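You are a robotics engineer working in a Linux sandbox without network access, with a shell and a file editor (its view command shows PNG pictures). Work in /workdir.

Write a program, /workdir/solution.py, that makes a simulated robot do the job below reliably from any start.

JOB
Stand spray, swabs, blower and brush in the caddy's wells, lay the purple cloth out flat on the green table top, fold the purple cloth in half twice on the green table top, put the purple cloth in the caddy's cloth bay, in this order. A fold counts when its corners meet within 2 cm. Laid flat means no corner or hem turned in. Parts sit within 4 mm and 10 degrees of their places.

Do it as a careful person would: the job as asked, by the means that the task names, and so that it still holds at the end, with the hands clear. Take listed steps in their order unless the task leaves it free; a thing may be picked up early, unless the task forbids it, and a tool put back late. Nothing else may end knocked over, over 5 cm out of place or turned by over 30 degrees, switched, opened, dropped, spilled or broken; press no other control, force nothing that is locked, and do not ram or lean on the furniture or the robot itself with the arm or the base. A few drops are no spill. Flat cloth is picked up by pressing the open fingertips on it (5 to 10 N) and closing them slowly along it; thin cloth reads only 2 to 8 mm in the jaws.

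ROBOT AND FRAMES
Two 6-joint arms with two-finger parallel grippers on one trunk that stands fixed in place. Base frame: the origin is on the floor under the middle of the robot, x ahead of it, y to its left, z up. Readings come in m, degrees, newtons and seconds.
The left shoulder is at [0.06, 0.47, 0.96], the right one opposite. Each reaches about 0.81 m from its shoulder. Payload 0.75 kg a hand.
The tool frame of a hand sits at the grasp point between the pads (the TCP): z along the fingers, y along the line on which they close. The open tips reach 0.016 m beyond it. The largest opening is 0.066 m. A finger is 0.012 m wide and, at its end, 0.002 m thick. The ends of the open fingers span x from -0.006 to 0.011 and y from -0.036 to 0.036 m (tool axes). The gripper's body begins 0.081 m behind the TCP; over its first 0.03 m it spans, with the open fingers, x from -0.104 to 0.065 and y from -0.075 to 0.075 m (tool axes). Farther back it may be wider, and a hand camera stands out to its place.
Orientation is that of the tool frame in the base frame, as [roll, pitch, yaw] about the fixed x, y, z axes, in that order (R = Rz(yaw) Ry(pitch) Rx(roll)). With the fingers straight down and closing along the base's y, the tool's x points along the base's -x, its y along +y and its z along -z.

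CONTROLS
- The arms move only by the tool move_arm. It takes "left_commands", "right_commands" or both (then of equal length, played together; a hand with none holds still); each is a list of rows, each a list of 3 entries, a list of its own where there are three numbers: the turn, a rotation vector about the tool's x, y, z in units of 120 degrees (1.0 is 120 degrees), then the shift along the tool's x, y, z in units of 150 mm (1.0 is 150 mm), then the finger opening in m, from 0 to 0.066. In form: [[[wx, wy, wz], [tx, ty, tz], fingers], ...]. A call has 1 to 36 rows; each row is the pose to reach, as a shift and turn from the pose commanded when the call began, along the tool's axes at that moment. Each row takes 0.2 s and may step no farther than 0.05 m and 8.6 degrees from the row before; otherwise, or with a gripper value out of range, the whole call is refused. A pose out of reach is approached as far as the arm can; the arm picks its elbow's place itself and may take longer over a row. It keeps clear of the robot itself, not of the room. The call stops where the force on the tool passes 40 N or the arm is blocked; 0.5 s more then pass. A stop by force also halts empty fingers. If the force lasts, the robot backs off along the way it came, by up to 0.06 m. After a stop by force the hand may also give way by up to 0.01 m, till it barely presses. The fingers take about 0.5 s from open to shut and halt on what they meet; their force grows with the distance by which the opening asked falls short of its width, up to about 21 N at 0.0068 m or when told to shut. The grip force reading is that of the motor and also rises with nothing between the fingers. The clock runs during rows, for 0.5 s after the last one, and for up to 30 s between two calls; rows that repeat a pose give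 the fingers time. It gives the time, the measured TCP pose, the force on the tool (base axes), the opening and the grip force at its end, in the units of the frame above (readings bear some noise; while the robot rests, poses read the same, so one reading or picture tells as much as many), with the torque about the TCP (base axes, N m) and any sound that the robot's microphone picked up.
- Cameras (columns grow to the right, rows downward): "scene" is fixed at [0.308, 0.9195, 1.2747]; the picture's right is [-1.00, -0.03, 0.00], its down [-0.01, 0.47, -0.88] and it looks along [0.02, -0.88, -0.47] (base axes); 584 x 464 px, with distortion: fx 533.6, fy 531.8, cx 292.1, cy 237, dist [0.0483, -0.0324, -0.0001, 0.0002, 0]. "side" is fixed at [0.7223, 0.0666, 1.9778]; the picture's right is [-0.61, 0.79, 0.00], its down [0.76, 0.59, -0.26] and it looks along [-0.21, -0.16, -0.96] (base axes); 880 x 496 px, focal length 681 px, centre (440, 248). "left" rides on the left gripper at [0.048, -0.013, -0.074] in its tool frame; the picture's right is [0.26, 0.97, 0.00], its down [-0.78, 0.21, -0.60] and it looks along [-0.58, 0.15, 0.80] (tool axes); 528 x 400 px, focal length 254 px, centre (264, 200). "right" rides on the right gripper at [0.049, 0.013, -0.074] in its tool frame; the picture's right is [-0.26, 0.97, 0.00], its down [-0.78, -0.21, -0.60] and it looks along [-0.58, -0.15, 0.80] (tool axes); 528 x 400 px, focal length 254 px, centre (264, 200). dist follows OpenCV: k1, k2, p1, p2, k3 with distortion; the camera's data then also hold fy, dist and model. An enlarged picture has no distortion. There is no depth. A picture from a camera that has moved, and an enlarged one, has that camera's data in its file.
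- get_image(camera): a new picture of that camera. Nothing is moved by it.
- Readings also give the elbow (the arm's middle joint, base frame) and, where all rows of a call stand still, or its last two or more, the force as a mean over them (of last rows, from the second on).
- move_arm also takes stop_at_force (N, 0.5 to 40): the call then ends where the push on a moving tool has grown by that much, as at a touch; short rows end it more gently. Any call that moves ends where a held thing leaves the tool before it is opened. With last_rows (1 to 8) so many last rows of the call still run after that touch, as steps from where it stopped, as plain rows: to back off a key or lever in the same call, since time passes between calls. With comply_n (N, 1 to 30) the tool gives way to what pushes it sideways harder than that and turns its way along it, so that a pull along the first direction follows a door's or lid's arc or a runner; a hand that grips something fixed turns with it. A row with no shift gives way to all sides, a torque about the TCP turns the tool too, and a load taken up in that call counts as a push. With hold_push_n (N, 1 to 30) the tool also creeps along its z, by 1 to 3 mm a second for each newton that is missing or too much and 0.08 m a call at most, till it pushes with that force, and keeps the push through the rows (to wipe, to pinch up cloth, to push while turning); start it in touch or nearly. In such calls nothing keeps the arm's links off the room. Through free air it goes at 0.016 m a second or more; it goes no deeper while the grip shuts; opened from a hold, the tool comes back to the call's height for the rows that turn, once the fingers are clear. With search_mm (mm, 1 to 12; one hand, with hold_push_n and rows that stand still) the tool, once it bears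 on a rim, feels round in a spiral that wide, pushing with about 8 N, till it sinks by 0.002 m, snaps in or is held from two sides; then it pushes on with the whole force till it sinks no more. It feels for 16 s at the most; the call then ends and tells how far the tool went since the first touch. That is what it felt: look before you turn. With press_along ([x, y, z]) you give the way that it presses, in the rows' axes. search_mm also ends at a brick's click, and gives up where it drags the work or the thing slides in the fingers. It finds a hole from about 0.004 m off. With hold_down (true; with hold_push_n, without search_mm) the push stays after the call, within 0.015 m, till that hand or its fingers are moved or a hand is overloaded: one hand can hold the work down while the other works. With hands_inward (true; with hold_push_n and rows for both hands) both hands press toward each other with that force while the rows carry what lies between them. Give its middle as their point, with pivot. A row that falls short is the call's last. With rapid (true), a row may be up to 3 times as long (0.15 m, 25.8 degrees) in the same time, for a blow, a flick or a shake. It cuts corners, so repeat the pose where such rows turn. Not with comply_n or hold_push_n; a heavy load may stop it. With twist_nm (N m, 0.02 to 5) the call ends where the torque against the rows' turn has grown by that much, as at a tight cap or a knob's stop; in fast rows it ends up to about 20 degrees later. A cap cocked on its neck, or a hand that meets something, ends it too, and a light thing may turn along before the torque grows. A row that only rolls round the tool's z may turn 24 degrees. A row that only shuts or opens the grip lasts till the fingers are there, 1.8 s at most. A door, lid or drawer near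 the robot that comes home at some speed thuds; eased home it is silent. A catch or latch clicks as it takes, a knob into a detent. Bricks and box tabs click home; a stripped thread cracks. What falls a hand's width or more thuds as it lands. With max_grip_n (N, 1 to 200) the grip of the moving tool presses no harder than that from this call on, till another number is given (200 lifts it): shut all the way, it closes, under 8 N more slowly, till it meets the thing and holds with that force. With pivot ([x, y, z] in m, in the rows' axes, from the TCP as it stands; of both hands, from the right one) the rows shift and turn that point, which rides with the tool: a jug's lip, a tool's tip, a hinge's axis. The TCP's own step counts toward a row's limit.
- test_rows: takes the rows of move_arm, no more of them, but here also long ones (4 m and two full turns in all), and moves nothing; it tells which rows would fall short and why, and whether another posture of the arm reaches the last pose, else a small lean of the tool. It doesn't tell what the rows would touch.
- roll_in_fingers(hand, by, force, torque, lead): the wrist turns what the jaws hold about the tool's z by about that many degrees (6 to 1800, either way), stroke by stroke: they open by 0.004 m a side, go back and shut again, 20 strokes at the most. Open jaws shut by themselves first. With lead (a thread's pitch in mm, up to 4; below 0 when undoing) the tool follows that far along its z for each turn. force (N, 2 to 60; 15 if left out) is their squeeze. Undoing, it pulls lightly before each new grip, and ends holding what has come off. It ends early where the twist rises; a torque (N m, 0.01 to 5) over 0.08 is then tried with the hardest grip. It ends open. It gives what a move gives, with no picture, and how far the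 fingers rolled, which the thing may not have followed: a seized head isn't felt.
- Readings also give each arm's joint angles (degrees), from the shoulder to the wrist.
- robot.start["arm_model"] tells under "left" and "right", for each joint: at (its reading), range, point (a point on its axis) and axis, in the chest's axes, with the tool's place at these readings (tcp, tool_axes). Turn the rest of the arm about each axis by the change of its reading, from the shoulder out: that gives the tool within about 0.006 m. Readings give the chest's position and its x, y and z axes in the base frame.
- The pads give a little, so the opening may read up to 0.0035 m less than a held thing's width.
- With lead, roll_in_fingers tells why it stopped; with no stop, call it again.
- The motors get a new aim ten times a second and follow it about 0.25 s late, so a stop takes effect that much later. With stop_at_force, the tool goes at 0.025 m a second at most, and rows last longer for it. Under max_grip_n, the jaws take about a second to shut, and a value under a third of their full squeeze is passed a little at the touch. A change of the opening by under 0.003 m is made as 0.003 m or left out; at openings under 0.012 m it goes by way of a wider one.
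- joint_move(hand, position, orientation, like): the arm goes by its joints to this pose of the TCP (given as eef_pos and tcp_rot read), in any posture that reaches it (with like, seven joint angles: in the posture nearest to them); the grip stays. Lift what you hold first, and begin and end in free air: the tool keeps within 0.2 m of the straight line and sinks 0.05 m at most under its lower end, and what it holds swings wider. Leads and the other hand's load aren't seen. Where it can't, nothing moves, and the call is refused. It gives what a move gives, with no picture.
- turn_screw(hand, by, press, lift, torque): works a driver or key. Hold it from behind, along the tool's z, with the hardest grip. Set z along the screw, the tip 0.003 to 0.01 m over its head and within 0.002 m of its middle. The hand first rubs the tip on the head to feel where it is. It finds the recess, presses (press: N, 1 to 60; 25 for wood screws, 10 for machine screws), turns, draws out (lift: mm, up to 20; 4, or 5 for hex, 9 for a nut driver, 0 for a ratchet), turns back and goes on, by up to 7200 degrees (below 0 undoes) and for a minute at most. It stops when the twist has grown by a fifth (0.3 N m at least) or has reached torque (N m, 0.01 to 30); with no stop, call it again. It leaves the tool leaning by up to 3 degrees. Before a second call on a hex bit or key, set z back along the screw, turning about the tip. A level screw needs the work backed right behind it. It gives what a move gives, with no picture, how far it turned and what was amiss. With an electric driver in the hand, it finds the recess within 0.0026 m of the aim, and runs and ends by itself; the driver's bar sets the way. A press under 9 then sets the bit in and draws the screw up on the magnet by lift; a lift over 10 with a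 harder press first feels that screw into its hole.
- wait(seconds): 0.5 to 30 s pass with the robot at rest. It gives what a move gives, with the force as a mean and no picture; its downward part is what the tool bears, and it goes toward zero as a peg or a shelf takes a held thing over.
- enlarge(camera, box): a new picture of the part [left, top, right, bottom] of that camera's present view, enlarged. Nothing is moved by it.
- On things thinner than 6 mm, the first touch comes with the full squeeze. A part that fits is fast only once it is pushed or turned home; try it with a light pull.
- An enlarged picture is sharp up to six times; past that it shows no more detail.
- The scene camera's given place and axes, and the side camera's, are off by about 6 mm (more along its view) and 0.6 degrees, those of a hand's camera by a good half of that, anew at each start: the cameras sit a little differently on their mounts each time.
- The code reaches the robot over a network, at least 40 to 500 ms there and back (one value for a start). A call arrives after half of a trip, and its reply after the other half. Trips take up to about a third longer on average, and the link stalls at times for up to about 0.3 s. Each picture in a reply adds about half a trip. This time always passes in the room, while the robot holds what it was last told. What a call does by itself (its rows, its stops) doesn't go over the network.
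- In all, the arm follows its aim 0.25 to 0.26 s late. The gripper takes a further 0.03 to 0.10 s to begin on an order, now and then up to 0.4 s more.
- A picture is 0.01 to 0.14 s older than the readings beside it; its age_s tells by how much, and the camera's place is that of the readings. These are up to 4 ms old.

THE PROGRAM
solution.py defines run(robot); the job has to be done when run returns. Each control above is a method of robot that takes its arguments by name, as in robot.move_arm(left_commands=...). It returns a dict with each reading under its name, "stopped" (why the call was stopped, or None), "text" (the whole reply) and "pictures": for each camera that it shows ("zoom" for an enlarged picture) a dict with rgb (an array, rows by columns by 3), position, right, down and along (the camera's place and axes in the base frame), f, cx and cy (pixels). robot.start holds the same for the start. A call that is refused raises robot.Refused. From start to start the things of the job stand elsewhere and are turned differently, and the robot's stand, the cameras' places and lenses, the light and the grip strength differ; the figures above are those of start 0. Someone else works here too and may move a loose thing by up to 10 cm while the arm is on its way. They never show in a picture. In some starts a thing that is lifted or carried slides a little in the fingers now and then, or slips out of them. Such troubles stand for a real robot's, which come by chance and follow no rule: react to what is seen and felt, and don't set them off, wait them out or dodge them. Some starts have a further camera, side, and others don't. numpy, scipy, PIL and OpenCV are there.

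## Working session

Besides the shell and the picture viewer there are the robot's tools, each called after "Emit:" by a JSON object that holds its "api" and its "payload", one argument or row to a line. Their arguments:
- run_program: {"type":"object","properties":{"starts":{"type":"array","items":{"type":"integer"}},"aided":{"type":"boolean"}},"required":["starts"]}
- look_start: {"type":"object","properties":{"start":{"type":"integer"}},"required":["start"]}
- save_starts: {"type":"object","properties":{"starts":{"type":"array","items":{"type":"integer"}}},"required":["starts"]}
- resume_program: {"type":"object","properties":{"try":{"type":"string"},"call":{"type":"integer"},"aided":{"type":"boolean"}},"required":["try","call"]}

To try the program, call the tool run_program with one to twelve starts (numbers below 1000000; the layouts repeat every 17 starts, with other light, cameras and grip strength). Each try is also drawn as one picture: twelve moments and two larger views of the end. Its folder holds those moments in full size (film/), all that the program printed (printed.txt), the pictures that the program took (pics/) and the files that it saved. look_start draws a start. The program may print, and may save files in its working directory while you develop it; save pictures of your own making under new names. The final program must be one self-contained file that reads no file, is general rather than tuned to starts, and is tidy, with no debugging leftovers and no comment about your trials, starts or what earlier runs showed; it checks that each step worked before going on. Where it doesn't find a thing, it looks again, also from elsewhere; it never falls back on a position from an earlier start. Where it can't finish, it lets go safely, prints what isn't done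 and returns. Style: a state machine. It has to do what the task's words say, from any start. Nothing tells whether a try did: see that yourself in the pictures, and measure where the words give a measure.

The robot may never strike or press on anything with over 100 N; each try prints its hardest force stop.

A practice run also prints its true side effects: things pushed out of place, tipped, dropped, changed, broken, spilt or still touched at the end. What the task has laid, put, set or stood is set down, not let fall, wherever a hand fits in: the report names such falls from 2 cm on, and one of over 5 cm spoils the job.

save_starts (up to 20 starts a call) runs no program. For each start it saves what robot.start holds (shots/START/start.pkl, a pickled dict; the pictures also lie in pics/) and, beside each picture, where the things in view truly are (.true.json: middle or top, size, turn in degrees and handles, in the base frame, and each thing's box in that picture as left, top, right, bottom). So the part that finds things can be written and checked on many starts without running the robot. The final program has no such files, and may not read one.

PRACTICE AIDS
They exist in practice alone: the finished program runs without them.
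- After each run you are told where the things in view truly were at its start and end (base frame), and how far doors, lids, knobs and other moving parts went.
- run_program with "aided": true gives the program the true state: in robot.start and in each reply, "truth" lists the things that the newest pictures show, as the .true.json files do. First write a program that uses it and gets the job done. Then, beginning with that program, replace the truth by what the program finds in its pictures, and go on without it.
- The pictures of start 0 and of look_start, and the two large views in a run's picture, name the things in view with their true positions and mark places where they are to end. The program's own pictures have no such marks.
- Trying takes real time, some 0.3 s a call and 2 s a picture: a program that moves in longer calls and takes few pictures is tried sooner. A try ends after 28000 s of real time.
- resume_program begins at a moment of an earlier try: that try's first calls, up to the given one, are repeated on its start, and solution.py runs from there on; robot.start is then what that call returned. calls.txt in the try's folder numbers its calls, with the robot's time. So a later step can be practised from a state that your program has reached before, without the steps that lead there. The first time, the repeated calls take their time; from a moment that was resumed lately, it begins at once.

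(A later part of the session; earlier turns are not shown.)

```bash
cd /workdir; cat src/c_survey.py src/d_stock.py
```

```text
# ------------------------------------------------------------------ getting to know the place

# points on the outside of a gripper, tool frame
HAND_BODY = np.array([[x, y, z] for x, y, z in
                      [(0.065, 0.0, -0.075), (0.03, 0.075, -0.081), (0.03, -0.075, -0.081), (-0.04, 0.075, -0.081),
                       (-0.04, -0.075, -0.081), (-0.104, 0.03, -0.081), (-0.104, -0.03, -0.081),
                       (-0.14, 0.03, -0.14), (-0.14, -0.03, -0.14), (-0.11, 0.0, -0.2)]])


def hand_skin(opening):
    """Points all over the fingers and the lower side of a gripper, tool frame."""
    back = np.linspace(0, 0.097, 9)
    fingers = [np.c_[x, side * y, 0.016 - back] for side in (-1, 1)
               for x in (-0.006 - 0.15 * back, 0.011 + 0.15 * back)
               for y in (opening / 2 + 0 * back, opening / 2 + 0.003 + 0.36 * back)]
    rail = [(x, y, -0.081) for x in np.linspace(-0.04, 0.03, 5) for y in np.linspace(-0.075, 0.075, 11)]
    bracket = [(x, y, -0.081) for x in np.linspace(-0.104, -0.055, 4) for y in np.linspace(-0.03, 0.03, 5)]
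    camera = [(x, y, -0.068) for x in (0.04, 0.055, 0.068) for y in np.linspace(-0.036, 0.036, 5)]
    return np.concatenate(fingers + [rail, bracket, camera, HAND_BODY])


class Site:
    """What is known of the place, and the free moves within it."""

    SAFE_Z = TABLE_Z + 0.19

    def __init__(self, rig):
        self.rig, self.arms = rig, rig.arms
        self.caddy = self.table = None
        self.plain = {hand: View(rig.start["pictures"][hand]) for hand in HANDS}
        self.fingers = {}
        self.views = []
        self.things = {}
        self.balance = {hand: np.ones(3, np.float32) for hand in HANDS}

    def look(self, hand, around=None):
        """A picture from the hand, enlarged to the given points if there are any."""
        arm = self.arms[hand]
        box = None
        if around is not None:
            pixels = self.plain[hand].placed(arm.camera(arm.q, arm.read @ arm.mount)).project(around)
            size = np.array(self.plain[hand].rgb.shape[1::-1])
            half = np.clip((np.ptp(pixels, axis=0) / size).max(), 0.2, 1.0) * size / 2
            middle = np.clip((pixels.min(0) + pixels.max(0)) / 2, half, size - half)
            box = np.r_[middle - half, middle + half]
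        view = self.rig.look(hand, box)
        view.balance = self.balance[hand]
        if hand in self.fingers:
            fingers = np.uint8(self.fingers[hand])
            if view.width < OPEN - 0.003:
                cv2.fillConvexPoly(fingers, cv2.convexHull(cv2.findNonZero(fingers)), 1)
            scale = view.f / self.plain[hand].f
            shift = view.centre - scale * self.plain[hand].centre
            view.hidden = cv2.warpAffine(fingers, np.c_[scale * np.eye(2), shift],
                                         view.rgb.shape[1::-1], flags=cv2.INTER_NEAREST) > 0
        return view

    def clear_of_walls(self, pose, gap=0.015):
        body = pose.point(HAND_BODY)
        if self.table is None:
            return body[:, 0].max() < self.caddy.pose.p[0] + 0.22
        return body[:, 0].max() < self.table.high[0] - gap and body[:, 1].min() > self.table.low[1] + gap

    def allows(self, hand, *poses):
        return all(self.clear_of_walls(p) and self.arms[hand].reaches(p) for p in poses)

    def room(self, points, but=None):
        """How far the points keep from the caddy and from the things."""
        local = self.caddy.pose.local(points)
        tray = np.linalg.norm(np.maximum(abs(local) - [*Caddy.HALF, Caddy.RIM_Z], 0), axis=1).min()
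        return min([tray] + [thing.gap(points) for name, thing in self.things.items() if name != but])

    def move(self, hand, *poses, **options):
        stopped = self.rig.go(hand, *poses, **options)
        if stopped:
            raise Trouble(f"the {hand} hand was stopped on its way ({stopped})")

    def travel(self, hand, pose, opening=None, height=SAFE_Z, step=0.045):
        """Goes to the pose, by way of a safe height."""
        arm, here = self.arms[hand], self.rig.aimed(hand)
        way = []
        if norm(here.tip[:2] - pose.tip[:2]) > 0.03:
            for end in (here, pose):
                if end.tip[2] < height - 0.01:
                    way.append(arm.drawn_in(end.shifted(UP * (height - end.tip[2]))))
        self.move(hand, *way, pose, opening=opening, step=step)

    def park(self, hand):
        tip = [0.33, 0.44 * np.sign(self.arms[hand].shoulder[1]), TABLE_Z + 0.3]
        if norm(self.arms[hand].pose.tip - tip) > 0.03:
            self.travel(hand, tip_pose(tip, hand_axes(0)), opening=OPEN)

    def use(self, hand):
        """Gets the other hand out of this one's way."""
        self.park("left" if hand == "right" else "right")

    def viewpoint(self, hand, target, yaw, lean, distance):
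        """A pose from which the hand's camera shows the target beyond the fingertips."""
        axes = hand_axes(yaw, lean)
        line = unit([-0.3, 0.0, 1.0])
        return Pose(target - axes @ (self.arms[hand].mount.p + distance * line), axes)

    def survey(self):
        """Finds caddy and table, and learns from the caddy how far off the arms' readings are."""
        self.caddy = self.find_caddy()
        sightings, corners = [], {}
        for hand in HANDS:
            self.use(hand)
            views = []
            for pose in self.caddy_viewpoints(hand):
                self.travel(hand, pose)
                views.append(self.look(hand))
            fingers = finger_pixels(views)
            self.fingers[hand] = ndimage.binary_dilation(fingers, iterations=3)
            corners[hand] = (views[0], finger_corners(self.arms[hand], views[0], fingers))
            green = np.median(np.concatenate([view.rgb[is_green(view.rgb)] for view in views]), axis=0)
            self.balance[hand] = np.float32(TABLE_TINT / green)
            for view in views:
                view.hidden, view.balance = self.fingers[hand], self.balance[hand]
            if hand == "left":
                self.caddy = Caddy.search(views) or self.caddy
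            fits = [fit for fit in (self.caddy.align(v, Caddy.WELLS) for v in views) if fit]
            if len(fits) < 4:
                raise Trouble(f"the {hand} camera did not see the caddy well")
            sightings += fits
            self.views += views
        self.caddy = calibrate(self.arms, self.caddy, sightings, corners)
        self.refresh_views()
        fits = [fit for fit in (self.caddy.align(v, Caddy.WELLS, rough=False) for v in self.views) if fit]
        self.caddy = calibrate(self.arms, self.caddy, fits, corners)
        self.refresh_views()
        DEV.show("calib", len(sightings), len(fits), self.caddy.place, [a.errors / Arm.SPREAD for a in self.arms.values()], [c[1] for c in corners.values()])  # DEV
        DEV.show("calib miss", np.array([np.median(abs(m(v.placed(v.arm.camera(v.q, v.read)), self.caddy))) for v, m in fits]))  # DEV
        for tip, yaw in (([0.3, -0.25, 0.36], 10), ([0.3, -0.38, 0.36], -40)):
            self.travel("right", tip_pose(np.add(tip, UP * TABLE_Z), hand_axes(yaw)))
            self.views.append(self.look("right"))
        self.table = Table(self.views, self.caddy)
        [DEV.view("survey", v) for v in self.views]  # DEV
        DEV.show("table", self.table.low, self.table.high)  # DEV

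    def refresh_views(self):
        for view in self.views:
            view.pose = view.arm.camera(view.q, view.read)

    def find_caddy(self):
        caddy = Caddy.search(list(self.plain.values()))
        if caddy is None:
            for hand in HANDS:
                self.park(hand)
            height, width = self.rig.start["pictures"]["scene"]["rgb"].shape[:2]
            caddy = Caddy.search([self.rig.look("scene", (0, 0, width, height))])
        if caddy is None:
            raise Trouble("the caddy was not found")
        return caddy

    def caddy_viewpoints(self, hand):
        """Poses from which the hand sees the caddy, as different from each other as they can be."""
        arm, poses = self.arms[hand], []
        target = self.caddy.pose.p
        for swing in range(-80, 81, 20):
            for lean in (-15, 0, 15, 30, 45):
                for distance in (0.29, 0.35, 0.42, 0.5):
                    pose = self.viewpoint(hand, target, arm.bearing(target) + swing, lean, distance)
                    if (pose.tip[2] > self.SAFE_Z - 0.02 and pose.p[0] > 0.27 and abs(pose.p[1]) < 0.4
                            and pose.p[1] * np.sign(arm.shoulder[1]) > -0.12 and self.allows(hand, pose)):
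                        poses.append(pose)
        if len(poses) < 5:
            raise Trouble(f"the {hand} hand cannot get a view of the caddy")
        angles = np.array([arm.solve(pose) for pose in poses]) * [2, 2, 2, 1.5, 1.5, 0.7]
        chosen = [int(np.argmax(np.linalg.norm(angles - angles.mean(0), axis=1)))]
        while len(chosen) < min(8, len(poses)):
            chosen.append(int(np.linalg.norm(angles[:, None] - angles[chosen], axis=2).min(1).argmax()))
        return [poses[i] for i in sorted(chosen)]
# ------------------------------------------------------------------ standing the things in their wells

class Stocker:
    """Finds the four things, picks them up and seats them."""

    GRIP_Z, BACK_OFF = 0.044, 0.1

    def __init__(self, site):
        self.site, self.rig, self.arms, self.things = site, site.rig, site.arms, site.things
        self.seated = []
        self.hand = self.held = None    # the hand that holds a thing, and the thing in that hand's frame

    # ---- looking

    def glance(self, target):
        """A slanting picture of a place on the table, by a hand that can get one; else None."""
        target = at(target, TABLE_Z + 0.03)
        for hand in HANDS if target[1] > -0.15 else HANDS[::-1]:
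            for lean, distance in ((15, 0.34), (25, 0.36), (0, 0.34), (35, 0.42), (-15, 0.34)):
                pose = self.site.viewpoint(hand, target, self.arms[hand].bearing(target), lean, distance)
                if self.site.allows(hand, pose):
                    self.site.use(hand)
                    self.site.travel(hand, pose, opening=OPEN)
                    return self.site.look(hand)
        return None

    def notice(self, view):
        """Takes note of the loose things that stand in a picture. Returns their names."""
        names = []
        for name in SHAPES:
            if name not in self.seated:
                known = self.things.get(name)
                thing = Evidence(name, [view]).standing(self.site.table, known and known.foot)
                if thing:
                    self.things[name] = thing
                    names.append(name)
        DEV.view("notice", view, caddy=self.site.caddy.place); DEV.things(self.site, names)  # DEV
        return names

    def lookouts(self):
        """Places to look at: first along the near edge, where most can be seen, then all over the table."""
        low, high = self.site.table.low, self.site.table.high
        ys = np.arange(high[1] - 0.1, low[1], -0.17)
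        return ([(low[0] + 0.1, y) for y in ys[:4]] + [(low[0] + 0.28, y) for y in ys]
                + [(low[0] + 0.1, y) for y in ys[4:]] + [(low[0] + 0.04, y - 0.08) for y in ys[:4]])

    def take_stock(self):
        for place in self.lookouts():
            view = self.glance(place)
            if view:
                self.notice(view)
            if len(self.things) == len(SHAPES):
                return

    def seek(self, name, near=None):
        """Looks for a thing until it is found, standing or lying."""
        places = self.lookouts()
        if near is not None:
            places = [near[:2]] + sorted(places, key=lambda place: norm(near[:2] - place))
        self.things.pop(name, None)
        for place in places:
            view = self.glance(place)
            if view is None:
                continue
            if name not in self.notice(view):
                thing = Evidence(name, [view]).lying(self.site.table)
                if thing is None:
                    continue
                self.things[name] = thing
            return self.things[name]
        raise Trouble(f"the {name} was not found")

    def feel_and_see(self):
        """Looks at the held thing. Returns it as it is now, and the picture."""
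        arm = self.arms[self.hand]
        if arm.width < 0.003:
            raise Trouble(f"the {self.held.name} is not in the hand")
        view = self.site.look(self.hand)
        hidden, view.hidden = view.hidden, np.zeros_like(view.hidden)
        thing = Evidence(self.held.name, [view]).held(view.hand, self.held.moved(view.hand))
        DEV.view("held", view, caddy=self.site.caddy.place, thing=(thing.name, thing.foot, thing.axis)); fit = thing.fit  # DEV
        if thing.fit < 0.5 * Thing.SURE:
            thing = self.held.moved(view.hand)
        self.held = thing.moved(view.hand.inverse())
        DEV.show("   held", round(fit, 2), (self.held.along(0.044) * 1e3).round(1), self.held.axis.round(3), arm.width)  # DEV
        view.hidden = hidden | ndimage.binary_dilation(thing.mask(view), iterations=2)
        return thing, view

    def follow_caddy(self, view):
        """Notes how the caddy has shifted, and the seated things with it. Returns whether it was seen."""
        for name in self.things:
            view.hidden = view.hidden | ndimage.binary_dilation(self.things[name].mask(view), iterations=3)
        caddy = self.site.caddy.refit(view, [name for name in SHAPES if name not in self.seated])
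        if caddy:
            self.site.caddy = caddy
            for name in self.seated:
                self.things[name] = Thing(name, caddy.well(name, Caddy.FLOOR_Z))
        return caddy is not None

    # ---- planning

    def room(self, pose, opening, but=None):
        skin = pose.point(hand_skin(opening))
        return min(self.site.room(skin, but), skin[:, 2].min() - TABLE_Z + 0.005)

    def backed_off(self, pose, by=BACK_OFF):
        return pose.shifted(-by * pose.R[:, 2])

    def upright_at(self, hand, held, foot):
        """The best pose in which the hand has the held thing upright at `foot`, or None."""
        swing = turn(np.cross(FINGERS_DOWN @ held.axis, UP) / np.sinc(np.arccos(-held.axis[2]) / np.pi))
        opening, bearing, options = 2 * held.shape.r.max() + 0.01, self.arms[hand].bearing(foot), []
        for yaw in np.arange(-165, 166, 15):
            R = spin(bearing + yaw) @ swing @ FINGERS_DOWN
            pose = Pose(foot - R @ held.foot, R)
            room = min(self.room(self.backed_off(pose, by), opening, held.name) for by in (0, 0.03, 0.06))
            if room > 0.003:
                options.append(((yaw / 45) ** 2 + (max(0.012 - room, 0) / 0.004) ** 2, pose))
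        for _, pose in sorted(options, key=lambda option: option[0]):
            if self.site.allows(hand, pose.shifted(-0.01 * UP), pose.shifted(0.07 * UP), self.backed_off(pose)):
                return pose
        return None

    def grasp_for(self, hand, thing, feet):
        """A grasp of a standing thing with which the hand can stand it at one of `feet`, or None."""
        point, options = thing.along(self.GRIP_Z), []
        bearing = self.arms[hand].bearing(point)
        for lean in (0, 10, 20, 30, 38):
            for yaw in np.arange(-105, 106, 15):
                R = hand_axes(bearing + yaw, lean)
                pose = Pose(point - R @ [0.002, 0, 0], R)
                room = min(self.room(self.backed_off(pose, by), OPEN, thing.name) for by in (0, 0.03, 0.06, 0.1))
                if room > 0.006:
                    options.append((((lean - 10) / 20) ** 2 + (yaw / 60) ** 2 + (max(0.025 - room, 0) / 0.008) ** 2,
                                    lean, pose))
        useful = {}
        for _, lean, pose in sorted(options, key=lambda option: option[0]):
            if self.site.allows(hand, pose.shifted(-0.005 * UP), pose.shifted(0.07 * UP), self.backed_off(pose)):
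                if lean not in useful:
                    useful[lean] = any(self.upright_at(hand, thing.moved(pose.inverse()), foot) for foot in feet)
                if useful[lean]:
                    return pose
        return None

    # ---- handling

    def pick(self, hand, name, grasp):
        """Takes a thing with the planned grasp. Returns False if it has meanwhile gone from there."""
        site, arm, thing = self.site, self.arms[hand], self.things[name]
        site.use(hand)
        site.travel(hand, self.backed_off(grasp), opening=OPEN)
        if name not in self.notice(site.look(hand)) or norm(self.things[name].foot - thing.foot) > 0.012:
            return False
        grasp = grasp.shifted(self.things[name].foot - thing.foot)
        if min(self.room(self.backed_off(grasp, by), OPEN, name) for by in (0, 0.03, 0.06)) < 0.002:
            return False
        arm.aim = arm.read
        site.move(hand, self.backed_off(grasp, 0.085), grasp, step=0.025)
        view = site.look(hand)
        thing = Evidence(name, [view]).standing(site.table, self.things[name].foot)
        DEV.view("around", view, caddy=self.site.caddy.place); DEV.show("   around", thing and (round(thing.fit, 2), (view.hand.local(thing.along(0.044)) * 1e3).round(1)))  # DEV
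        if thing is None or norm(thing.foot - self.things[name].foot) > 0.012:
            site.move(hand, self.backed_off(grasp), step=0.025)
            return False
        miss = thing.along(self.GRIP_Z) - view.hand.point([0.002, 0, 0])
        if norm(miss) > 0.0025:
            site.move(hand, self.rig.aimed(hand).shifted(miss))
        self.rig.set_fingers({hand: 0.0}, rows=3)
        self.hand, self.held = hand, thing.moved(arm.pose.inverse())
        self.held = Thing(name, self.held.foot * [1, 0, 1], self.held.axis * [1, 0, 1])
        self.feel_and_see()
        del self.things[name]
        return True

    def carry(self, foot):
        """Brings the held thing upright over a place, no higher than it has to."""
        hand, arm = self.hand, self.arms[self.hand]
        goal = self.upright_at(hand, self.held, foot)
        if goal is None:
            raise Trouble(f"the {self.held.name} cannot be stood there")
        start = self.rig.aimed(hand)
        skin = np.r_[hand_skin(arm.width), self.held.skin()]
        lowest = start.point(self.held.skin())[:, 2].min()
        for height in (0.06, 0.09, 0.135):
            above = goal.shifted(UP * (TABLE_Z + height - foot[2]))
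            way = [arm.drawn_in(start.shifted(UP * max(TABLE_Z + height - lowest, 0))),
                   above.shifted([-0.03, 0, 0]), above]
            if min(self.site.room(arm.between(way[0], way[1], s).point(skin)) for s in np.linspace(0, 1, 25)) > 0.012:
                break
        self.site.move(hand, way[0], step=0.025)
        self.feel_and_see()
        self.site.move(hand, *way[1:], step=0.03)

    def aim_at(self, thing, foot):
        """Brings the held thing upright to `foot`; the last bit is always the same way down, against play."""
        swing = turn(np.cross(thing.axis, UP) / np.sinc(np.radians(thing.tilt) / np.pi))
        pose = Pose(foot - swing @ thing.foot, swing) @ self.rig.aimed(self.hand)
        aside = 0.004 * pose.R[:, 1]
        self.site.move(self.hand, pose.shifted(0.012 * UP + aside), pose.shifted(0.009 * UP), pose, step=0.01)

    def press_down(self, rows, **options):
        arm = self.arms[self.hand]
        self.rig.send({self.hand: [(arm.aim, 0.0)] * rows}, press_along=(-UP @ arm.aim.R).tolist(), **options)

    def seat(self):
        """Lowers the held thing into its well, watching both."""
        name, arm, presses = self.held.name, self.arms[self.hand], 0
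        for attempt in range(14):
            thing, view = self.feel_and_see()
            seen = self.follow_caddy(view)
            well = self.site.caddy.well(name)
            miss, height = norm((thing.foot - well)[:2]), thing.foot[2] - well[2]
            DEV.show("   seat", seen, ((thing.foot - well) * 1e3).round(1), round(thing.tilt, 1), DEV.offset(name))  # DEV
            if height < -0.005 or (height < 0.008 and thing.tilt < 2 and miss < 0.0007 + 0.0001 * attempt):
                pose = arm.pose
                self.press_down(14, hold_push_n=3)
                if height + (arm.pose.p - pose.p)[2] > -0.004 and presses:
                    self.press_down(3, hold_push_n=4, search_mm=4)
                presses += 1
                height += (arm.pose.p - pose.p)[2]
                DEV.show("   pressed", ((arm.pose.p - pose.p) * 1e3).round(1), round(height * 1e3, 1), DEV.offset(name))  # DEV
                if height < Caddy.FLOOR_Z - Caddy.INSERT_Z + 0.004:
                    return
                if height > -0.005:
                    self.site.move(self.hand, self.rig.aimed(self.hand).shifted(0.02 * UP), step=0.01)
            else:
                self.aim_at(thing, well + 0.004 * UP)
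        raise Trouble(f"the {name} did not go into its well")

    def let_go(self):
        hand, arm = self.hand, self.arms[self.hand]
        thing = self.held.moved(arm.pose)
        self.rig.set_fingers({hand: 2 * thing.shape.r.max() + 0.012}, rows=2)
        self.hand = self.held = None
        self.things[thing.name] = thing
        self.site.move(hand, self.backed_off(self.rig.aimed(hand), 0.115), step=0.025)
        self.rig.set_fingers({hand: OPEN})
        arm.aim = arm.read

    def is_seated(self, name, view):
        """Whether the picture shows the thing upright on the floor of its well."""
        self.follow_caddy(copy.copy(view))
        floor = self.site.caddy.well(name, Caddy.FLOOR_Z)
        thing = Evidence(name, [view]).loose(Thing(name, floor))
        DEV.view("seated", view, caddy=self.site.caddy.place); DEV.show("   seated?", round(thing.fit, 2), ((thing.along(0.06) - floor - 0.06 * UP) * 1e3).round(1), round(thing.tilt, 1), DEV.offset(name))  # DEV
        return thing.fit > 0.5 * Thing.SURE and thing.tilt < 8 and norm(thing.along(0.06) - floor - 0.06 * UP) < 0.008
```

```bash
cd /workdir; cat src/e_clothsight.py src/dev.py exp/i2.py exp/common.py exp/two.py build.py
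```

```text
# ------------------------------------------------------------------ seeing the cloth

CLOTH_Z = TABLE_Z + 0.002


def purpleness(rgb):
    """Near 1 on the cloth, 0 off it, passing through one half at its edge."""
    f = cv2.GaussianBlur(rgb.astype(np.float32), (0, 0), 0.6)
    tint = (0.5 * (f[..., 0] + f[..., 2]) - f[..., 1]) / (f.sum(2) + 20)
    near = ndimage.binary_dilation(ndimage.binary_opening(is_purple(rgb)), iterations=2)
    return np.clip(0.5 + (tint - 0.012) / 0.08, 0, 1) * near


class Corner:
    """A point of the cloth's outline that sticks out."""

    def __init__(self, tip, inward, angle, quality):
        self.tip, self.inward, self.angle, self.quality = tip, inward, angle, quality

    def inside(self, depth):
        return self.tip + depth * self.inward


class Footprint:
    """Where the cloth lies: the part of a level plane that no view shows bare."""

    def __init__(self, views, middle, half, cell=0.001, z=CLOTH_Z):
        self.cell, self.origin, self.z = cell, np.asarray(middle)[:2] - half, z
        steps = np.arange(int(2 * half / cell)) * cell
        grid = np.stack(np.broadcast_arrays(self.origin[0] + steps[None], self.origin[1] + steps[:, None], z), -1)
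        self.layers = np.array([view.sample(purpleness(view.rgb), grid) for view in views])
        self.seen = np.array([view.sample(~view.hidden, grid) > 0.99 for view in views])
        self.pictures = [view.sample(view.rgb, grid) for view in views]
        self.known = self.seen.any(0)
        level = np.where(self.seen, self.layers, 1).min(0) * self.known
        labels, count = ndimage.label(level > 0.5)
        sizes = np.bincount(labels.ravel())[1:]
        self.mask = ndimage.binary_fill_holes(labels == 1 + sizes.argmax()) if count else labels > 0
        self.area = self.mask.sum() * cell ** 2
        self.found = self.area > 3e-4
        if self.found:
            contour = max(cv2.findContours(np.uint8(self.mask), cv2.RETR_EXTERNAL, cv2.CHAIN_APPROX_NONE)[0], key=len)
            self.outline = self.evenly(self.origin + contour[:, 0] * cell)
            self.middle = self.origin + np.array(ndimage.center_of_mass(self.mask))[::-1] * cell

    @staticmethod
    def evenly(points):
        """The closed line again, counter-clockwise, with a point every millimetre."""
        points = ndimage.gaussian_filter1d(points, 1.0, axis=0, mode="wrap")
        if cv2.contourArea(np.float32(points), True) < 0:
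            points = points[::-1]
        points = np.r_[points, points[:1]]
        length = np.r_[0, np.cumsum(np.linalg.norm(np.diff(points, axis=0), axis=1))]
        marks = np.arange(0, length[-1], 0.001)
        return np.c_[np.interp(marks, length, points[:, 0]), np.interp(marks, length, points[:, 1])]

    def read(self, image, points):
        cells = (np.asarray(points, float) - self.origin) / self.cell
        return ndimage.map_coordinates(np.asarray(image, np.float32), [cells[..., 1], cells[..., 0]], order=1)

    @property
    def whole(self):
        """Whether the outline runs everywhere against something that was seen."""
        return self.read(ndimage.binary_erosion(self.known, iterations=3), self.outline).mean() > 0.995

    def corners(self, leg=22):
        """The points that stick out, the likeliest true corner first."""
        line, count = self.outline, len(self.outline)
        before, after = line - np.roll(line, 12, 0), np.roll(line, -12, 0) - line
        bend = np.arctan2(before[:, 0] * after[:, 1] - before[:, 1] * after[:, 0], (before * after).sum(1))
        peaks = np.nonzero((bend > 0.7) & (bend == ndimage.maximum_filter1d(bend, 21, mode="wrap")))[0]
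        corners = []
        for i in peaks:
            sides, crooked = [], 0.0
            for sign in (-1, 1):
                points = line[(i + sign * np.arange(4, leg + 1)) % count]
                way = np.linalg.svd(points - points.mean(0))[2][0]
                way *= np.sign(way @ (points[-1] - points[0]))
                crooked = max(crooked, np.std((points - points.mean(0)) @ [way[1], -way[0]]))
                sides.append((points.mean(0), way))
            (p, a), (q, b) = sides
            angle = np.degrees(np.arccos(np.clip(a @ b, -1, 1)))
            if not 30 < angle < 140:
                continue
            tip, inward = p + a * np.linalg.solve(np.c_[a, -b], q - p)[0], unit(a + b)
            blunt = np.linalg.norm(line - tip, axis=1).min()
            corner = Corner(tip, inward, angle, 0.0)
            corner.blunt, corner.crooked = blunt, crooked
            corner.raised, corner.uneven = self.raised(tip, a, b), self.uneven(tip, a, b)
            corner.quality = float(np.exp(-0.5 * (((angle - 90) / 12) ** 2 + (max(blunt - 0.002, 0) / 0.002) ** 2
                                                  + (crooked / 0.0012) ** 2 + (corner.raised / 0.004) ** 2
                                                  + (corner.uneven / 0.08) ** 2)))
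            corners.append(corner)
        return sorted(corners, key=lambda c: -c.quality)

    def raised(self, tip, a, b):
        """How much the views disagree about a corner's two edges: they agree only at the table's level."""
        worst = 0.0
        for along, other in ((a, b), (b, a)):
            out = -unit(other - along * (other @ along))
            strip = tip + np.arange(0.002, 0.02, 0.002)[:, None, None] * along + np.arange(-0.003, 0.015, 0.001)[:, None] * out
            widths = [self.read(layer, strip).sum(1).mean() * 0.001
                      for layer, seen in zip(self.layers, self.seen) if self.read(seen, strip).min() > 0.5]
            if widths:
                worst = max(worst, np.ptp(widths))
        return worst

    def uneven(self, tip, a, b):
        """How much the shade varies within a corner; a single flat layer is evenly lit."""
        u, v = np.meshgrid(*[np.arange(0.004, 0.024, 0.001)] * 2)
        patch = tip + u[..., None] * a + v[..., None] * b
        shades = [self.read(cv2.GaussianBlur(picture[..., 1], (0, 0), 1.0), patch)
                  for picture, seen in zip(self.pictures, self.seen) if self.read(seen, patch).min() > 0.5]
        return float(np.median([s.std() / (s.mean() + 5) for s in shades])) if shades else 0.1
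import pickle as _pickle, base64 as _b64, zlib as _zlib
np.set_printoptions(precision=4, suppress=True, linewidth=220)
class _Dev:
    def __init__(s): s.truth={}; s.n=0; s.log=[]; s.t=0
    def attach(s, robot):
        s.robot=robot; s.fixed=None
        for t in robot.start.get('truth',[]): s.truth[t['name']]=t
    def show(s,*a): print(*a, flush=True)
    def snap(s, tag, cam='side', centre=None, half=0.33):
        p=s.fixed.get(cam)
        if p is None: return
        v=View(dict(p,rgb=np.zeros((1,1,3),'u1'))); H,W=p['shape']
        c=np.array(centre if centre is not None else s.centre)
        q=v.project(np.array([c+[a*half*.75,b*half*.75,z] for a in(-1,1) for b in(-1,1) for z in ((0,) if cam=='side' else (0,.3))]))
        lo=np.clip(q.min(0),0,[W,H]); hi=np.clip(q.max(0),0,[W,H])
        r=s.robot.enlarge(camera=cam,box=[int(lo[0]),int(lo[1]),int(hi[0]),int(hi[1])])
        for t in r.get('truth',[]): s.truth[t['name']]=t
        z=View(r['pictures']['zoom']); im=z.rgb
        if cam=='side':
            g=np.linspace(half,-half,440); im=z.sample(im,np.stack(np.broadcast_arrays(c[0]+g[:,None],c[1]+g[None],.745),-1))
        else: im=cv2.resize(im,(556,440))
        s.save(tag,im)
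        t=s.truth.get('purple cloth')
        if t and 'truth' in r: print('  snap',s.n-1,tag,np.array(t['own_corners']).tolist(),t['lies_open'],t['top_z'],{k:v for k,v in t.items() if k not in('name','centre','corners','top_z','own_corners','lies_open','box')})
    def save(s,tag,im):
        cv2.imwrite('d%03d_%s.png'%(s.n,tag),np.clip(im,0,255).astype('u1')[...,::-1] if im.ndim==3 else np.clip(im,0,255).astype('u1')); s.n+=1
    def view(s,tag,v,**extra):
        d=dict(png=cv2.imencode('.png',v.rgb)[1],p=v.pose.p,R=v.pose.R,f=v.f,centre=v.centre,hidden=np.packbits(v.hidden),truth=dict(s.truth),**extra)
        if hasattr(v,'hand'): d.update(hp=v.hand.p,hR=v.hand.R,q=v.q,width=v.width,arm=v.arm.name,rp=v.read.p,rR=v.read.R,balance=getattr(v,'balance',None))
        s.t+=1; s.keep('v%03d_%s'%(s.t,tag),d)
    def keep(s,name,obj):
        open(name+'.pkl','wb').write(_pickle.dumps(obj))
DEV=_Dev()
def dev_state(site):
    st=site.rig.robot.start if not hasattr(site,'start0') else site.start0
    st0={k:v for k,v in st.items() if k not in('pictures','text')}; st0['pictures']={c:dict({k:v for k,v in p.items() if k!='rgb'},shape=p['rgb'].shape[:2] if 'shape' not in p else p['shape'],rgb=np.zeros((1,1,3),'u1')) for c,p in st['pictures'].items()}
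    return dict(start=st0,errors={h:a.errors for h,a in site.arms.items()},caddy=site.caddy.place,table=(site.table.low,site.table.high),fingers={h:np.packbits(m) for h,m in site.fingers.items()},balance=site.balance)
def dev_site(robot):
    """A surveyed Site: from the embedded state when resuming, else by surveying."""
    DEV.attach(robot)
    if STATE is None or robot.start.get('time_s',1)==0:
        DEV.fixed={c:dict({k:v for k,v in p.items() if k!='rgb'},shape=p['rgb'].shape[:2]) for c,p in robot.start['pictures'].items()}
        site=Site(Rig(robot)); site.survey(); DEV.keep('state',dev_state(site))
    else:
        S=_pickle.loads(_zlib.decompress(_b64.b64decode(STATE))); now=robot.start
        for h in HANDS: S['start']['pictures'][h]['rgb']=np.zeros((400,528,3),'u1')
        class _R: start=S['start']
        rig=Rig(_R); rig.robot=robot
        if 'left_eef_pos' not in now: now=robot.wait(seconds=.5)
        rig.note(now); site=Site(rig); site.start0=S['start']; DEV.fixed=S['start']['pictures']
        for h,a in rig.arms.items():
            a.errors=S['errors'][h]; a.aim=a.read; a.opening=OPEN if a.width>.06 else (0.0 if now[h+'_finger_force']>3 or a.width<.008 else a.width)
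            site.fingers[h]=np.unpackbits(S['fingers'][h])[:400*528].reshape(400,528)>0
        site.balance=S.get('balance',site.balance); site.caddy=Caddy(*S['caddy']); site.table=Table.__new__(Table); site.table.low,site.table.high=S['table']; DEV.keep('state',S)
    DEV.centre=np.array([(site.table.low[0]+site.table.high[0])/2-.03,site.caddy.pose.p[1]-.44,.74])
    return site
def load_view(path):
    d=_pickle.load(open(path,'rb')); v=View.__new__(View); v.rgb=cv2.imdecode(d['png'],1); v.pose=Pose(d['p'],d['R']); v.f=d['f']; v.centre=d['centre']
    H,W=v.rgb.shape[:2]; v.hidden=np.unpackbits(d['hidden'])[:H*W].reshape(H,W)>0; v.d=d
    v.balance=d.get('balance'); v.paints=None
    if 'hp' in d: v.hand=Pose(d['hp'],d['hR']); v.q=d['q']; v.width=d['width']; v.read=Pose(d['rp'],d['rR'])
    return v
def dev_foot(tag,fp,site=None,marks=(),size=440):
    im=np.clip(np.where(fp.seen[0][...,None],fp.pictures[0],fp.pictures[-1])*1.25,0,255).astype('u1').copy()
    px=lambda p:tuple(np.round((np.asarray(p)[:2]-fp.origin)/fp.cell).astype(int))
    if fp.found:
        for p in fp.outline[::3]: cv2.circle(im,px(p),0,(255,255,255),-1)
    if site is not None and 'purple cloth' in DEV.truth:
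        for p in DEV.mine(site,DEV.truth['purple cloth']['own_corners']): cv2.circle(im,px(p),5,(255,255,0),1)
    for a,b in marks: cv2.arrowedLine(im,px(a),px(b),(0,255,255),2,tipLength=.1)
    im=np.ascontiguousarray(im.transpose(1,0,2)[::-1,::-1]); n=im.shape[0]
    for c in (fp.corners() if fp.found else []):
        q=n-1-np.array(px(c.tip))[::-1]; cv2.putText(im,'%d'%(c.quality*100),tuple(int(t) for t in q-[6,4]),0,.5,(255,40,40),2 if c.quality>.2 else 1)
    DEV.save(tag,cv2.resize(im,(size,size),interpolation=cv2.INTER_AREA))
def _mine(site,p):
    if 'yellow cleaning caddy' in DEV.truth: c=DEV.truth['yellow cleaning caddy']['centre']
    else: c=np.round((site.caddy.place[:2]-[0,.04])/.05)*.05+[0,.04]
    return site.caddy.pose.point(np.array(p)-[c[0],c[1],.74])
DEV.mine=_mine; DEV.foot=dev_foot
TN={'spray':'blue spray bottle','swabs':'white swab pot','blower':'red dust blower','brush':'dusting brush'}
class Spy:
    def __init__(s,r): s.r=r; s.start=r.start; s.Refused=r.Refused; s.n=0
    def __getattr__(s,n):
        f=getattr(s.r,n)
        def g(**k):
            o=f(**k); s.n+=1; DEV.calls=s.n
            if isinstance(o,dict):
                for t in o.get('truth',[]) or []: DEV.truth[t['name']]=t
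                DEV.time=o.get('time_s',getattr(DEV,'time',0))
                snd=[l for l in o.get('text','').splitlines() if 'sound' in l or 'heard' in l]
                if o.get('stopped') or snd: print('   !!',n,str(o.get('stopped'))[:110],snd)
            return o
        return g
def _things(site,names):
    o=[]
    for n in names:
        t=DEV.truth.get(TN[n]); th=site.things[n]
        o.append('%s %.2f %s'%(n,th.fit,((th.along(th.shape.height/2)-DEV.mine(site,t['centre']))*1e3).round().astype(int) if t else th.foot.round(3)))
    print('   notice',' | '.join(o))
def _offset(n):
    t=DEV.truth.get(TN[n]); c=DEV.truth.get('yellow cleaning caddy')
    if not t or not c: return ''
    w=Caddy(*c['centre'][:2],np.radians(c['yaw']+90)).well(n)
    return 'true %s %s'%(((np.array(t['centre'])-[0,0,SHAPES[n].height/2]-w)*1e3).round().astype(int),t['tilt'])
DEV.things=_things; DEV.offset=_offset
def run(robot):
    robot=Spy(robot); site=dev_site(robot); st=Stocker(site); st.take_stock()
    for n in SHAPES:
        for k in range(4):
            try:
                print(n,'call',DEV.calls,'t',DEV.time)
                th=site.things.get(n) or st.seek(n)
                if th.tilt>20: print('LYING',th.foot,th.axis); return
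                g=st.grasp_for('left',th,[site.caddy.well(n,Caddy.FLOOR_Z)])
                if g is None: print('NO GRASP'); break
                print('   grasp yaw %.0f lean %.0f'%(lean_and_yaw(g.R)[1],np.degrees(norm(lean_and_yaw(g.R)[0]))))
                if not st.pick('left',n,g): print('MOVED'); st.seek(n,th.foot); continue
                st.carry(site.caddy.well(n,Caddy.FLOOR_Z)); st.seat(); st.let_go()
                if st.is_seated(n,site.look('left')): st.seated.append(n); break
                print('NOT SEATED'); return
            except Trouble as e:
                print('TROUBLE',e,DEV.truth.get(TN[n])); st.hand=st.held=None; site.things.pop(n,None); site.travel('left',site.rig.aimed('left').shifted(UP*.1),opening=OPEN)
    site.park('left'); DEV.keep('state',dev_state(site)); print('done call',DEV.calls,'t',DEV.time)
def tcorners(site): return DEV.mine(site,DEV.truth['purple cloth']['own_corners'])
def best_axes(site,hand,tips,inward=None,leans=(0,10,20,30,40,46),both=True):
    arm=site.arms[hand]; b=arm.bearing(tips[0])
    for lean in leans:
        yaws=[b] if inward is None else sorted([inward,inward+180][:1+both],key=lambda y:abs(wrap(y-b)))
        for yaw in yaws:
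            for sg in (1,-1):
                R=hand_axes(yaw,lean*sg)
                if all(site.allows(hand,tip_pose(at(t,TABLE_Z-.005),R),tip_pose(at(t,TABLE_Z+.05),R)) for t in tips) and (R@(HAND_BODY-TIP).T)[2].min()>.012: return R
    raise Trouble('no axes')
def pinch(site,hand,xy,R,w=0.025,push=6,rows=2,tag=None,lift=.035):
    rig=site.rig; arm=site.arms[hand]
    above=tip_pose(at(xy,TABLE_Z+.05),R); site.travel(hand,above,opening=w,height=TABLE_Z+.12)
    low=tip_pose(at(xy,TABLE_Z+.008),R); rig.go(hand,low,step=.02); rig.settle(hand,low)
    r=rig.send({hand:[(arm.aim,w)]*5},hold_push_n=push,press_along=(-UP@arm.aim.R).tolist()); t0=arm.pose.tip
    if tag: DEV.save(tag+'_pre',rig.look(hand).rgb)
    r=rig.set_fingers({hand:0},rows=rows,hold_push_n=push,press_along=(-UP@arm.aim.R).tolist()); t1=arm.pose.tip
    rig.go(hand,rig.aimed(hand).shifted(UP*lift),step=.02); arm.aim=arm.read
    print('pinch',hand,'off',((t0-low.tip)*1000).round(),((t1-low.tip)*1000).round(),((arm.pose.tip-low.tip)*1000).round(),arm.width,arm.squeeze,rig.reply['stopped'])
    if tag: DEV.save(tag+'_post',rig.look(hand).rgb)
    return arm.squeeze>10
def overhead(site,hand,target,offset,height):
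    arm=site.arms[hand]; line=arm.mount.R@unit([0,.2,1])
    for h in np.arange(height,.25,-.04):
        eye=at(target[:2]+offset*h,TABLE_Z+h); look=unit(at(target,TABLE_Z)-eye)
        for sp in (150,120,90,-90,-120,-150,0):
            R=hand_axes(arm.bearing(eye)+sp); d=R@line
            R=turn(unit(np.cross(d,look))*np.arccos(d@look))@R; pose=Pose(eye-R@arm.mount.p,R)
            if site.allows(hand,pose): return pose
def scan(site,mid,tag='scan',half=.27):
    views=[]
    ring=np.array([at(mid[:2]+half*direction(a),TABLE_Z) for a in range(0,360,45)])
    for a in (180,300,60):
        pose=overhead(site,'right',mid,.27*direction(a)+[-.08,0],.5)
        site.travel('right',pose,opening=OPEN); views.append(site.look('right',ring)); 
    DEV.truth.update({t['name']:t for t in site.rig.robot.wait(seconds=.5).get('truth',[])})
    for v in views: DEV.view(tag,v)
    fp=Footprint(views,mid,half); DEV.foot(tag,fp,site)
    T=tcorners(site)
    print(tag,'area %.2f'%(fp.area/.09),fp.whole,'open',DEV.truth['purple cloth']['lies_open'],T.round(3).tolist())
    for c in fp.corners():
        d=np.linalg.norm(T[:,:2]-c.tip,axis=1); c.true=d.argmin() if d.min()<.012 else None
        if c.quality>.1 or c.true is not None: print('    ',c.true,c.tip.round(3),'q%.2f a%.0f b%.1f c%.1f r%.1f u%.3f d%.1f'%(c.quality,c.angle,c.blunt*1e3,c.crooked*1e3,c.raised*1e3,c.uneven,d.min()*1e3))
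    return fp
def find(site,fp,i):
    T=tcorners(site)[i,:2]; c=min(fp.corners(),key=lambda c:norm(c.tip-T))
    if norm(c.tip-T)>.015: print('corner',i,'hidden'); return Corner(T,unit(fp.middle-T),90,0)
    return c
def pull(site,c,to,inward=None,high=.04,tag=None):
    g=c.inside(.027); R=best_axes(site,'right',[g],heading(c.inward))
    if not pinch(site,'right',g,R,tag=tag): site.rig.set_fingers({'right':OPEN}); return False
    inward=c.inward if inward is None else inward
    flip=wrap(lean_and_yaw(R)[1]-heading(c.inward)); e=np.array(to)+.027*inward
    R2=best_axes(site,'right',[e],heading(inward)+flip,both=False)
    site.rig.go('right',tip_pose(at((g*2+e)/3,TABLE_Z+high),R),tip_pose(at(e,TABLE_Z+.03),R2),tip_pose(at(e,TABLE_Z+.008),R2),step=.03)
    site.rig.set_fingers({'right':.03}); site.rig.go('right',tip_pose(at(e,TABLE_Z+.08),R2))
    return True
W=.04; DEPTH=.036
def upright(site,hand,tip,yaw,least=0):
    arm=site.arms[hand]
    for lean in range(least,95,5):
        pose=tip_pose(tip,hand_axes(yaw,lean,arm.bearing(tip)))
        if site.allows(hand,pose): return pose
    print('no lean',hand,tip,yaw); return arm.drawn_in(tip_pose(tip,hand_axes(yaw,80,arm.bearing(tip))))
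def plan(site,hand,c,w=W,want=0,flip=True,m=.005):
    b=heading(c.inward); u,v=direction(b-45),direction(b+45); opts=[]
    for d in range(-180,180,15):
        dev=abs(wrap(d-want,180 if flip else 360)); x,y=direction(b+d),direction(b+d+90)
        g=c.tip+sum(a*(m+(w/2+.002)*abs(y@a)+.006*abs(x@a)) for a in (u,v))
        for lean in (0,10,-10,20,-20,30,-30,38,-38): opts.append(((dev/30)**2+(lean/25)**2+.3*(abs(wrap(b+d-site.arms[hand].bearing(g)))/120)**2,g,hand_axes(b+d,lean)))
    for cost,g,R in sorted(opts,key=lambda o:o[0]):
        if site.allows(hand,tip_pose(at(g,TABLE_Z-.012),R),tip_pose(at(g,TABLE_Z+.05),R)): return g,R
    raise Trouble('no plan')
def grab(site,hand,c,tag=None,w=W,**k):
    rig=site.rig; arm=site.arms[hand]; g,R=k['pose'] if 'pose' in k else plan(site,hand,c,w,**k)
    for k in range(3):
        site.travel(hand,tip_pose(at(g,TABLE_Z+.05),R),opening=w,height=TABLE_Z+.13); arm.aim=arm.read
        low=tip_pose(at(g,TABLE_Z+.008),R); rig.go(hand,low,step=.02); rig.settle(hand,low,tries=1)
        o=dict(hold_push_n=8,press_along=(-UP@arm.aim.R).tolist())
        rig.send({hand:[(arm.aim,w)]*6},**o); a=np.degrees(np.arcsin(arm.pose.R[2,1]))
        if tag: DEV.save(tag+'_pre',rig.look(hand).rgb)
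        rig.set_fingers({hand:0},rows=3,**o)
        rig.go(hand,rig.aimed(hand).shifted(UP*.04),step=.02); arm.aim=arm.read
        print('grab',hand,g.round(3),'yaw %.0f lean %.0f tilt %.1f'%(lean_and_yaw(R)[1],np.degrees(norm(lean_and_yaw(R)[0])),a),arm.width,arm.squeeze,'z %.3f'%(arm.pose.tip[2]-TABLE_Z))
        if arm.width>.0012: return wrap(lean_and_yaw(R)[1]-heading(c.inward)) if c else 0
        rig.set_fingers({hand:w})
    raise Trouble('no grab')
def release(site,hands,w=W,press=True):
    rig=site.rig
    for h in hands:
        arm=site.arms[h]
        if press:
            o=dict(hold_push_n=3,press_along=(-UP@arm.aim.R).tolist())
            rig.send({h:[(arm.aim,0)]*4},**o); rig.set_fingers({h:w},rows=3)
        else: rig.set_fingers({h:w*.6})
    rig.follow({h:[site.arms[h].drawn_in(rig.aimed(h).shifted(UP*.09))] for h in hands},step=.025)
    for h in hands: site.arms[h].aim=site.arms[h].read
def both(site,marks,yaws,step=.03):
    """marks: (left tip, right tip) list"""
    paths={h:[upright(site,h,np.array(m[i],float),yaws[i]) for m in marks] for i,h in enumerate(HANDS)}
    print('leans',[[int(np.degrees(norm(lean_and_yaw(p.R)[0]))+.5) for p in paths[h]] for h in HANDS],site.rig.follow(paths,step=step),[a.width for a in site.arms.values()])
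def line(x,y,span,h): return (np.array([x,y,TABLE_Z+h]),np.array([x,y-span,TABLE_Z+h]))
def both_snap(tag): DEV.snap(tag); DEV.snap(tag,'scene')
def pair(site,A,B,wl,wr,w=W,tag=''):
    rig=site.rig
    site.travel('right',tip_pose([.45,-.38,1.0],hand_axes(0)))
    grab(site,'left',A,tag='l'+tag,want=wl,flip=False,w=w); grab(site,'right',B,tag='r'+tag,want=wr,w=w)
    L,R=[site.arms[h].pose.tip for h in HANDS]; yaws=[lean_and_yaw(site.arms[h].pose.R)[1] for h in HANDS]
    rot=wrap(-90-heading(R-L)); print('pair',L,R,norm(L-R),yaws,rot)
    return L,R,[y+rot for y in yaws]
def untuck(site,tip,inward,depth=.085,high=.06,back=.07,along=True):
    rig=site.rig; g=np.array(tip)+depth*inward; b=heading(inward)+(90 if along else 0)
    R=best_axes(site,'right',[g,g+back*inward],b)
    grab(site,'right',None,pose=(g,R))
    rig.go('right',tip_pose(at(g+.2*back*inward,TABLE_Z+high),R),step=.025); both_snap('up')
    rig.go('right',tip_pose(at(g+back*inward,TABLE_Z+.012),R),step=.025)
    release(site,['right'],press=False)
def slide(site,hand,a,b,push=3,w=0,yaw=None):
    rig=site.rig; arm=site.arms[hand]; a,b=np.array(a),np.array(b); R=best_axes(site,hand,[a,b],yaw)
    site.travel(hand,tip_pose(at(a,TABLE_Z+.04),R),opening=w,height=TABLE_Z+.07); arm.aim=arm.read
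    low=tip_pose(at(a,TABLE_Z+.008),R); rig.go(hand,low,step=.02); rig.settle(hand,low,tries=1); p0=arm.pose.tip
    o=dict(hold_push_n=push,press_along=(-UP@arm.aim.R).tolist())
    rig.send({hand:[(arm.aim,w)]*4},**o); p1=arm.pose.tip; n=int(norm(b-a)/.01)+1
    rig.send({hand:[(arm.aim.shifted(at((b-a)*(i+1)/n,0)),w) for i in range(n)]},**o); p2=arm.pose.tip; f=arm.force
    rig.go(hand,rig.aimed(hand).shifted(UP*.06),step=.025); arm.aim=arm.read
    print('slide',a.round(3),((b-a)*1e3).round(),'did',((p1-p0)*1e3).round(),((p2-p1)*1e3).round(),f)
"""build.py [--final] [--state run_dir] [exp.py]: joins src/ into solution.py"""
import sys,glob,re,base64,zlib,pickle
a=sys.argv[1:]; final='--final' in a; state=None
if '--state' in a: state=base64.b64encode(zlib.compress(open(a[a.index('--state')+1]+'/state.pkl','rb').read())).decode()
exp=[x for x in a if x.endswith('.py')]
parts=[open(f).read().rstrip()+'\n' for f in sorted(glob.glob('/workdir/src/[a-z]_*.py'))]
s='\n\n'.join(parts)
if final: s=''.join(l for l in s.splitlines(True) if not l.rstrip().endswith('# DEV'))
else:
    s+='\n\nSTATE=%r\n'%state+open('/workdir/src/dev.py').read()
    for e in exp: s+='\n\n'+open(e).read()
open('/workdir/solution.py','w').write(s); compile(s,'solution.py','exec'); print('built',len(s.splitlines()),'lines')
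```

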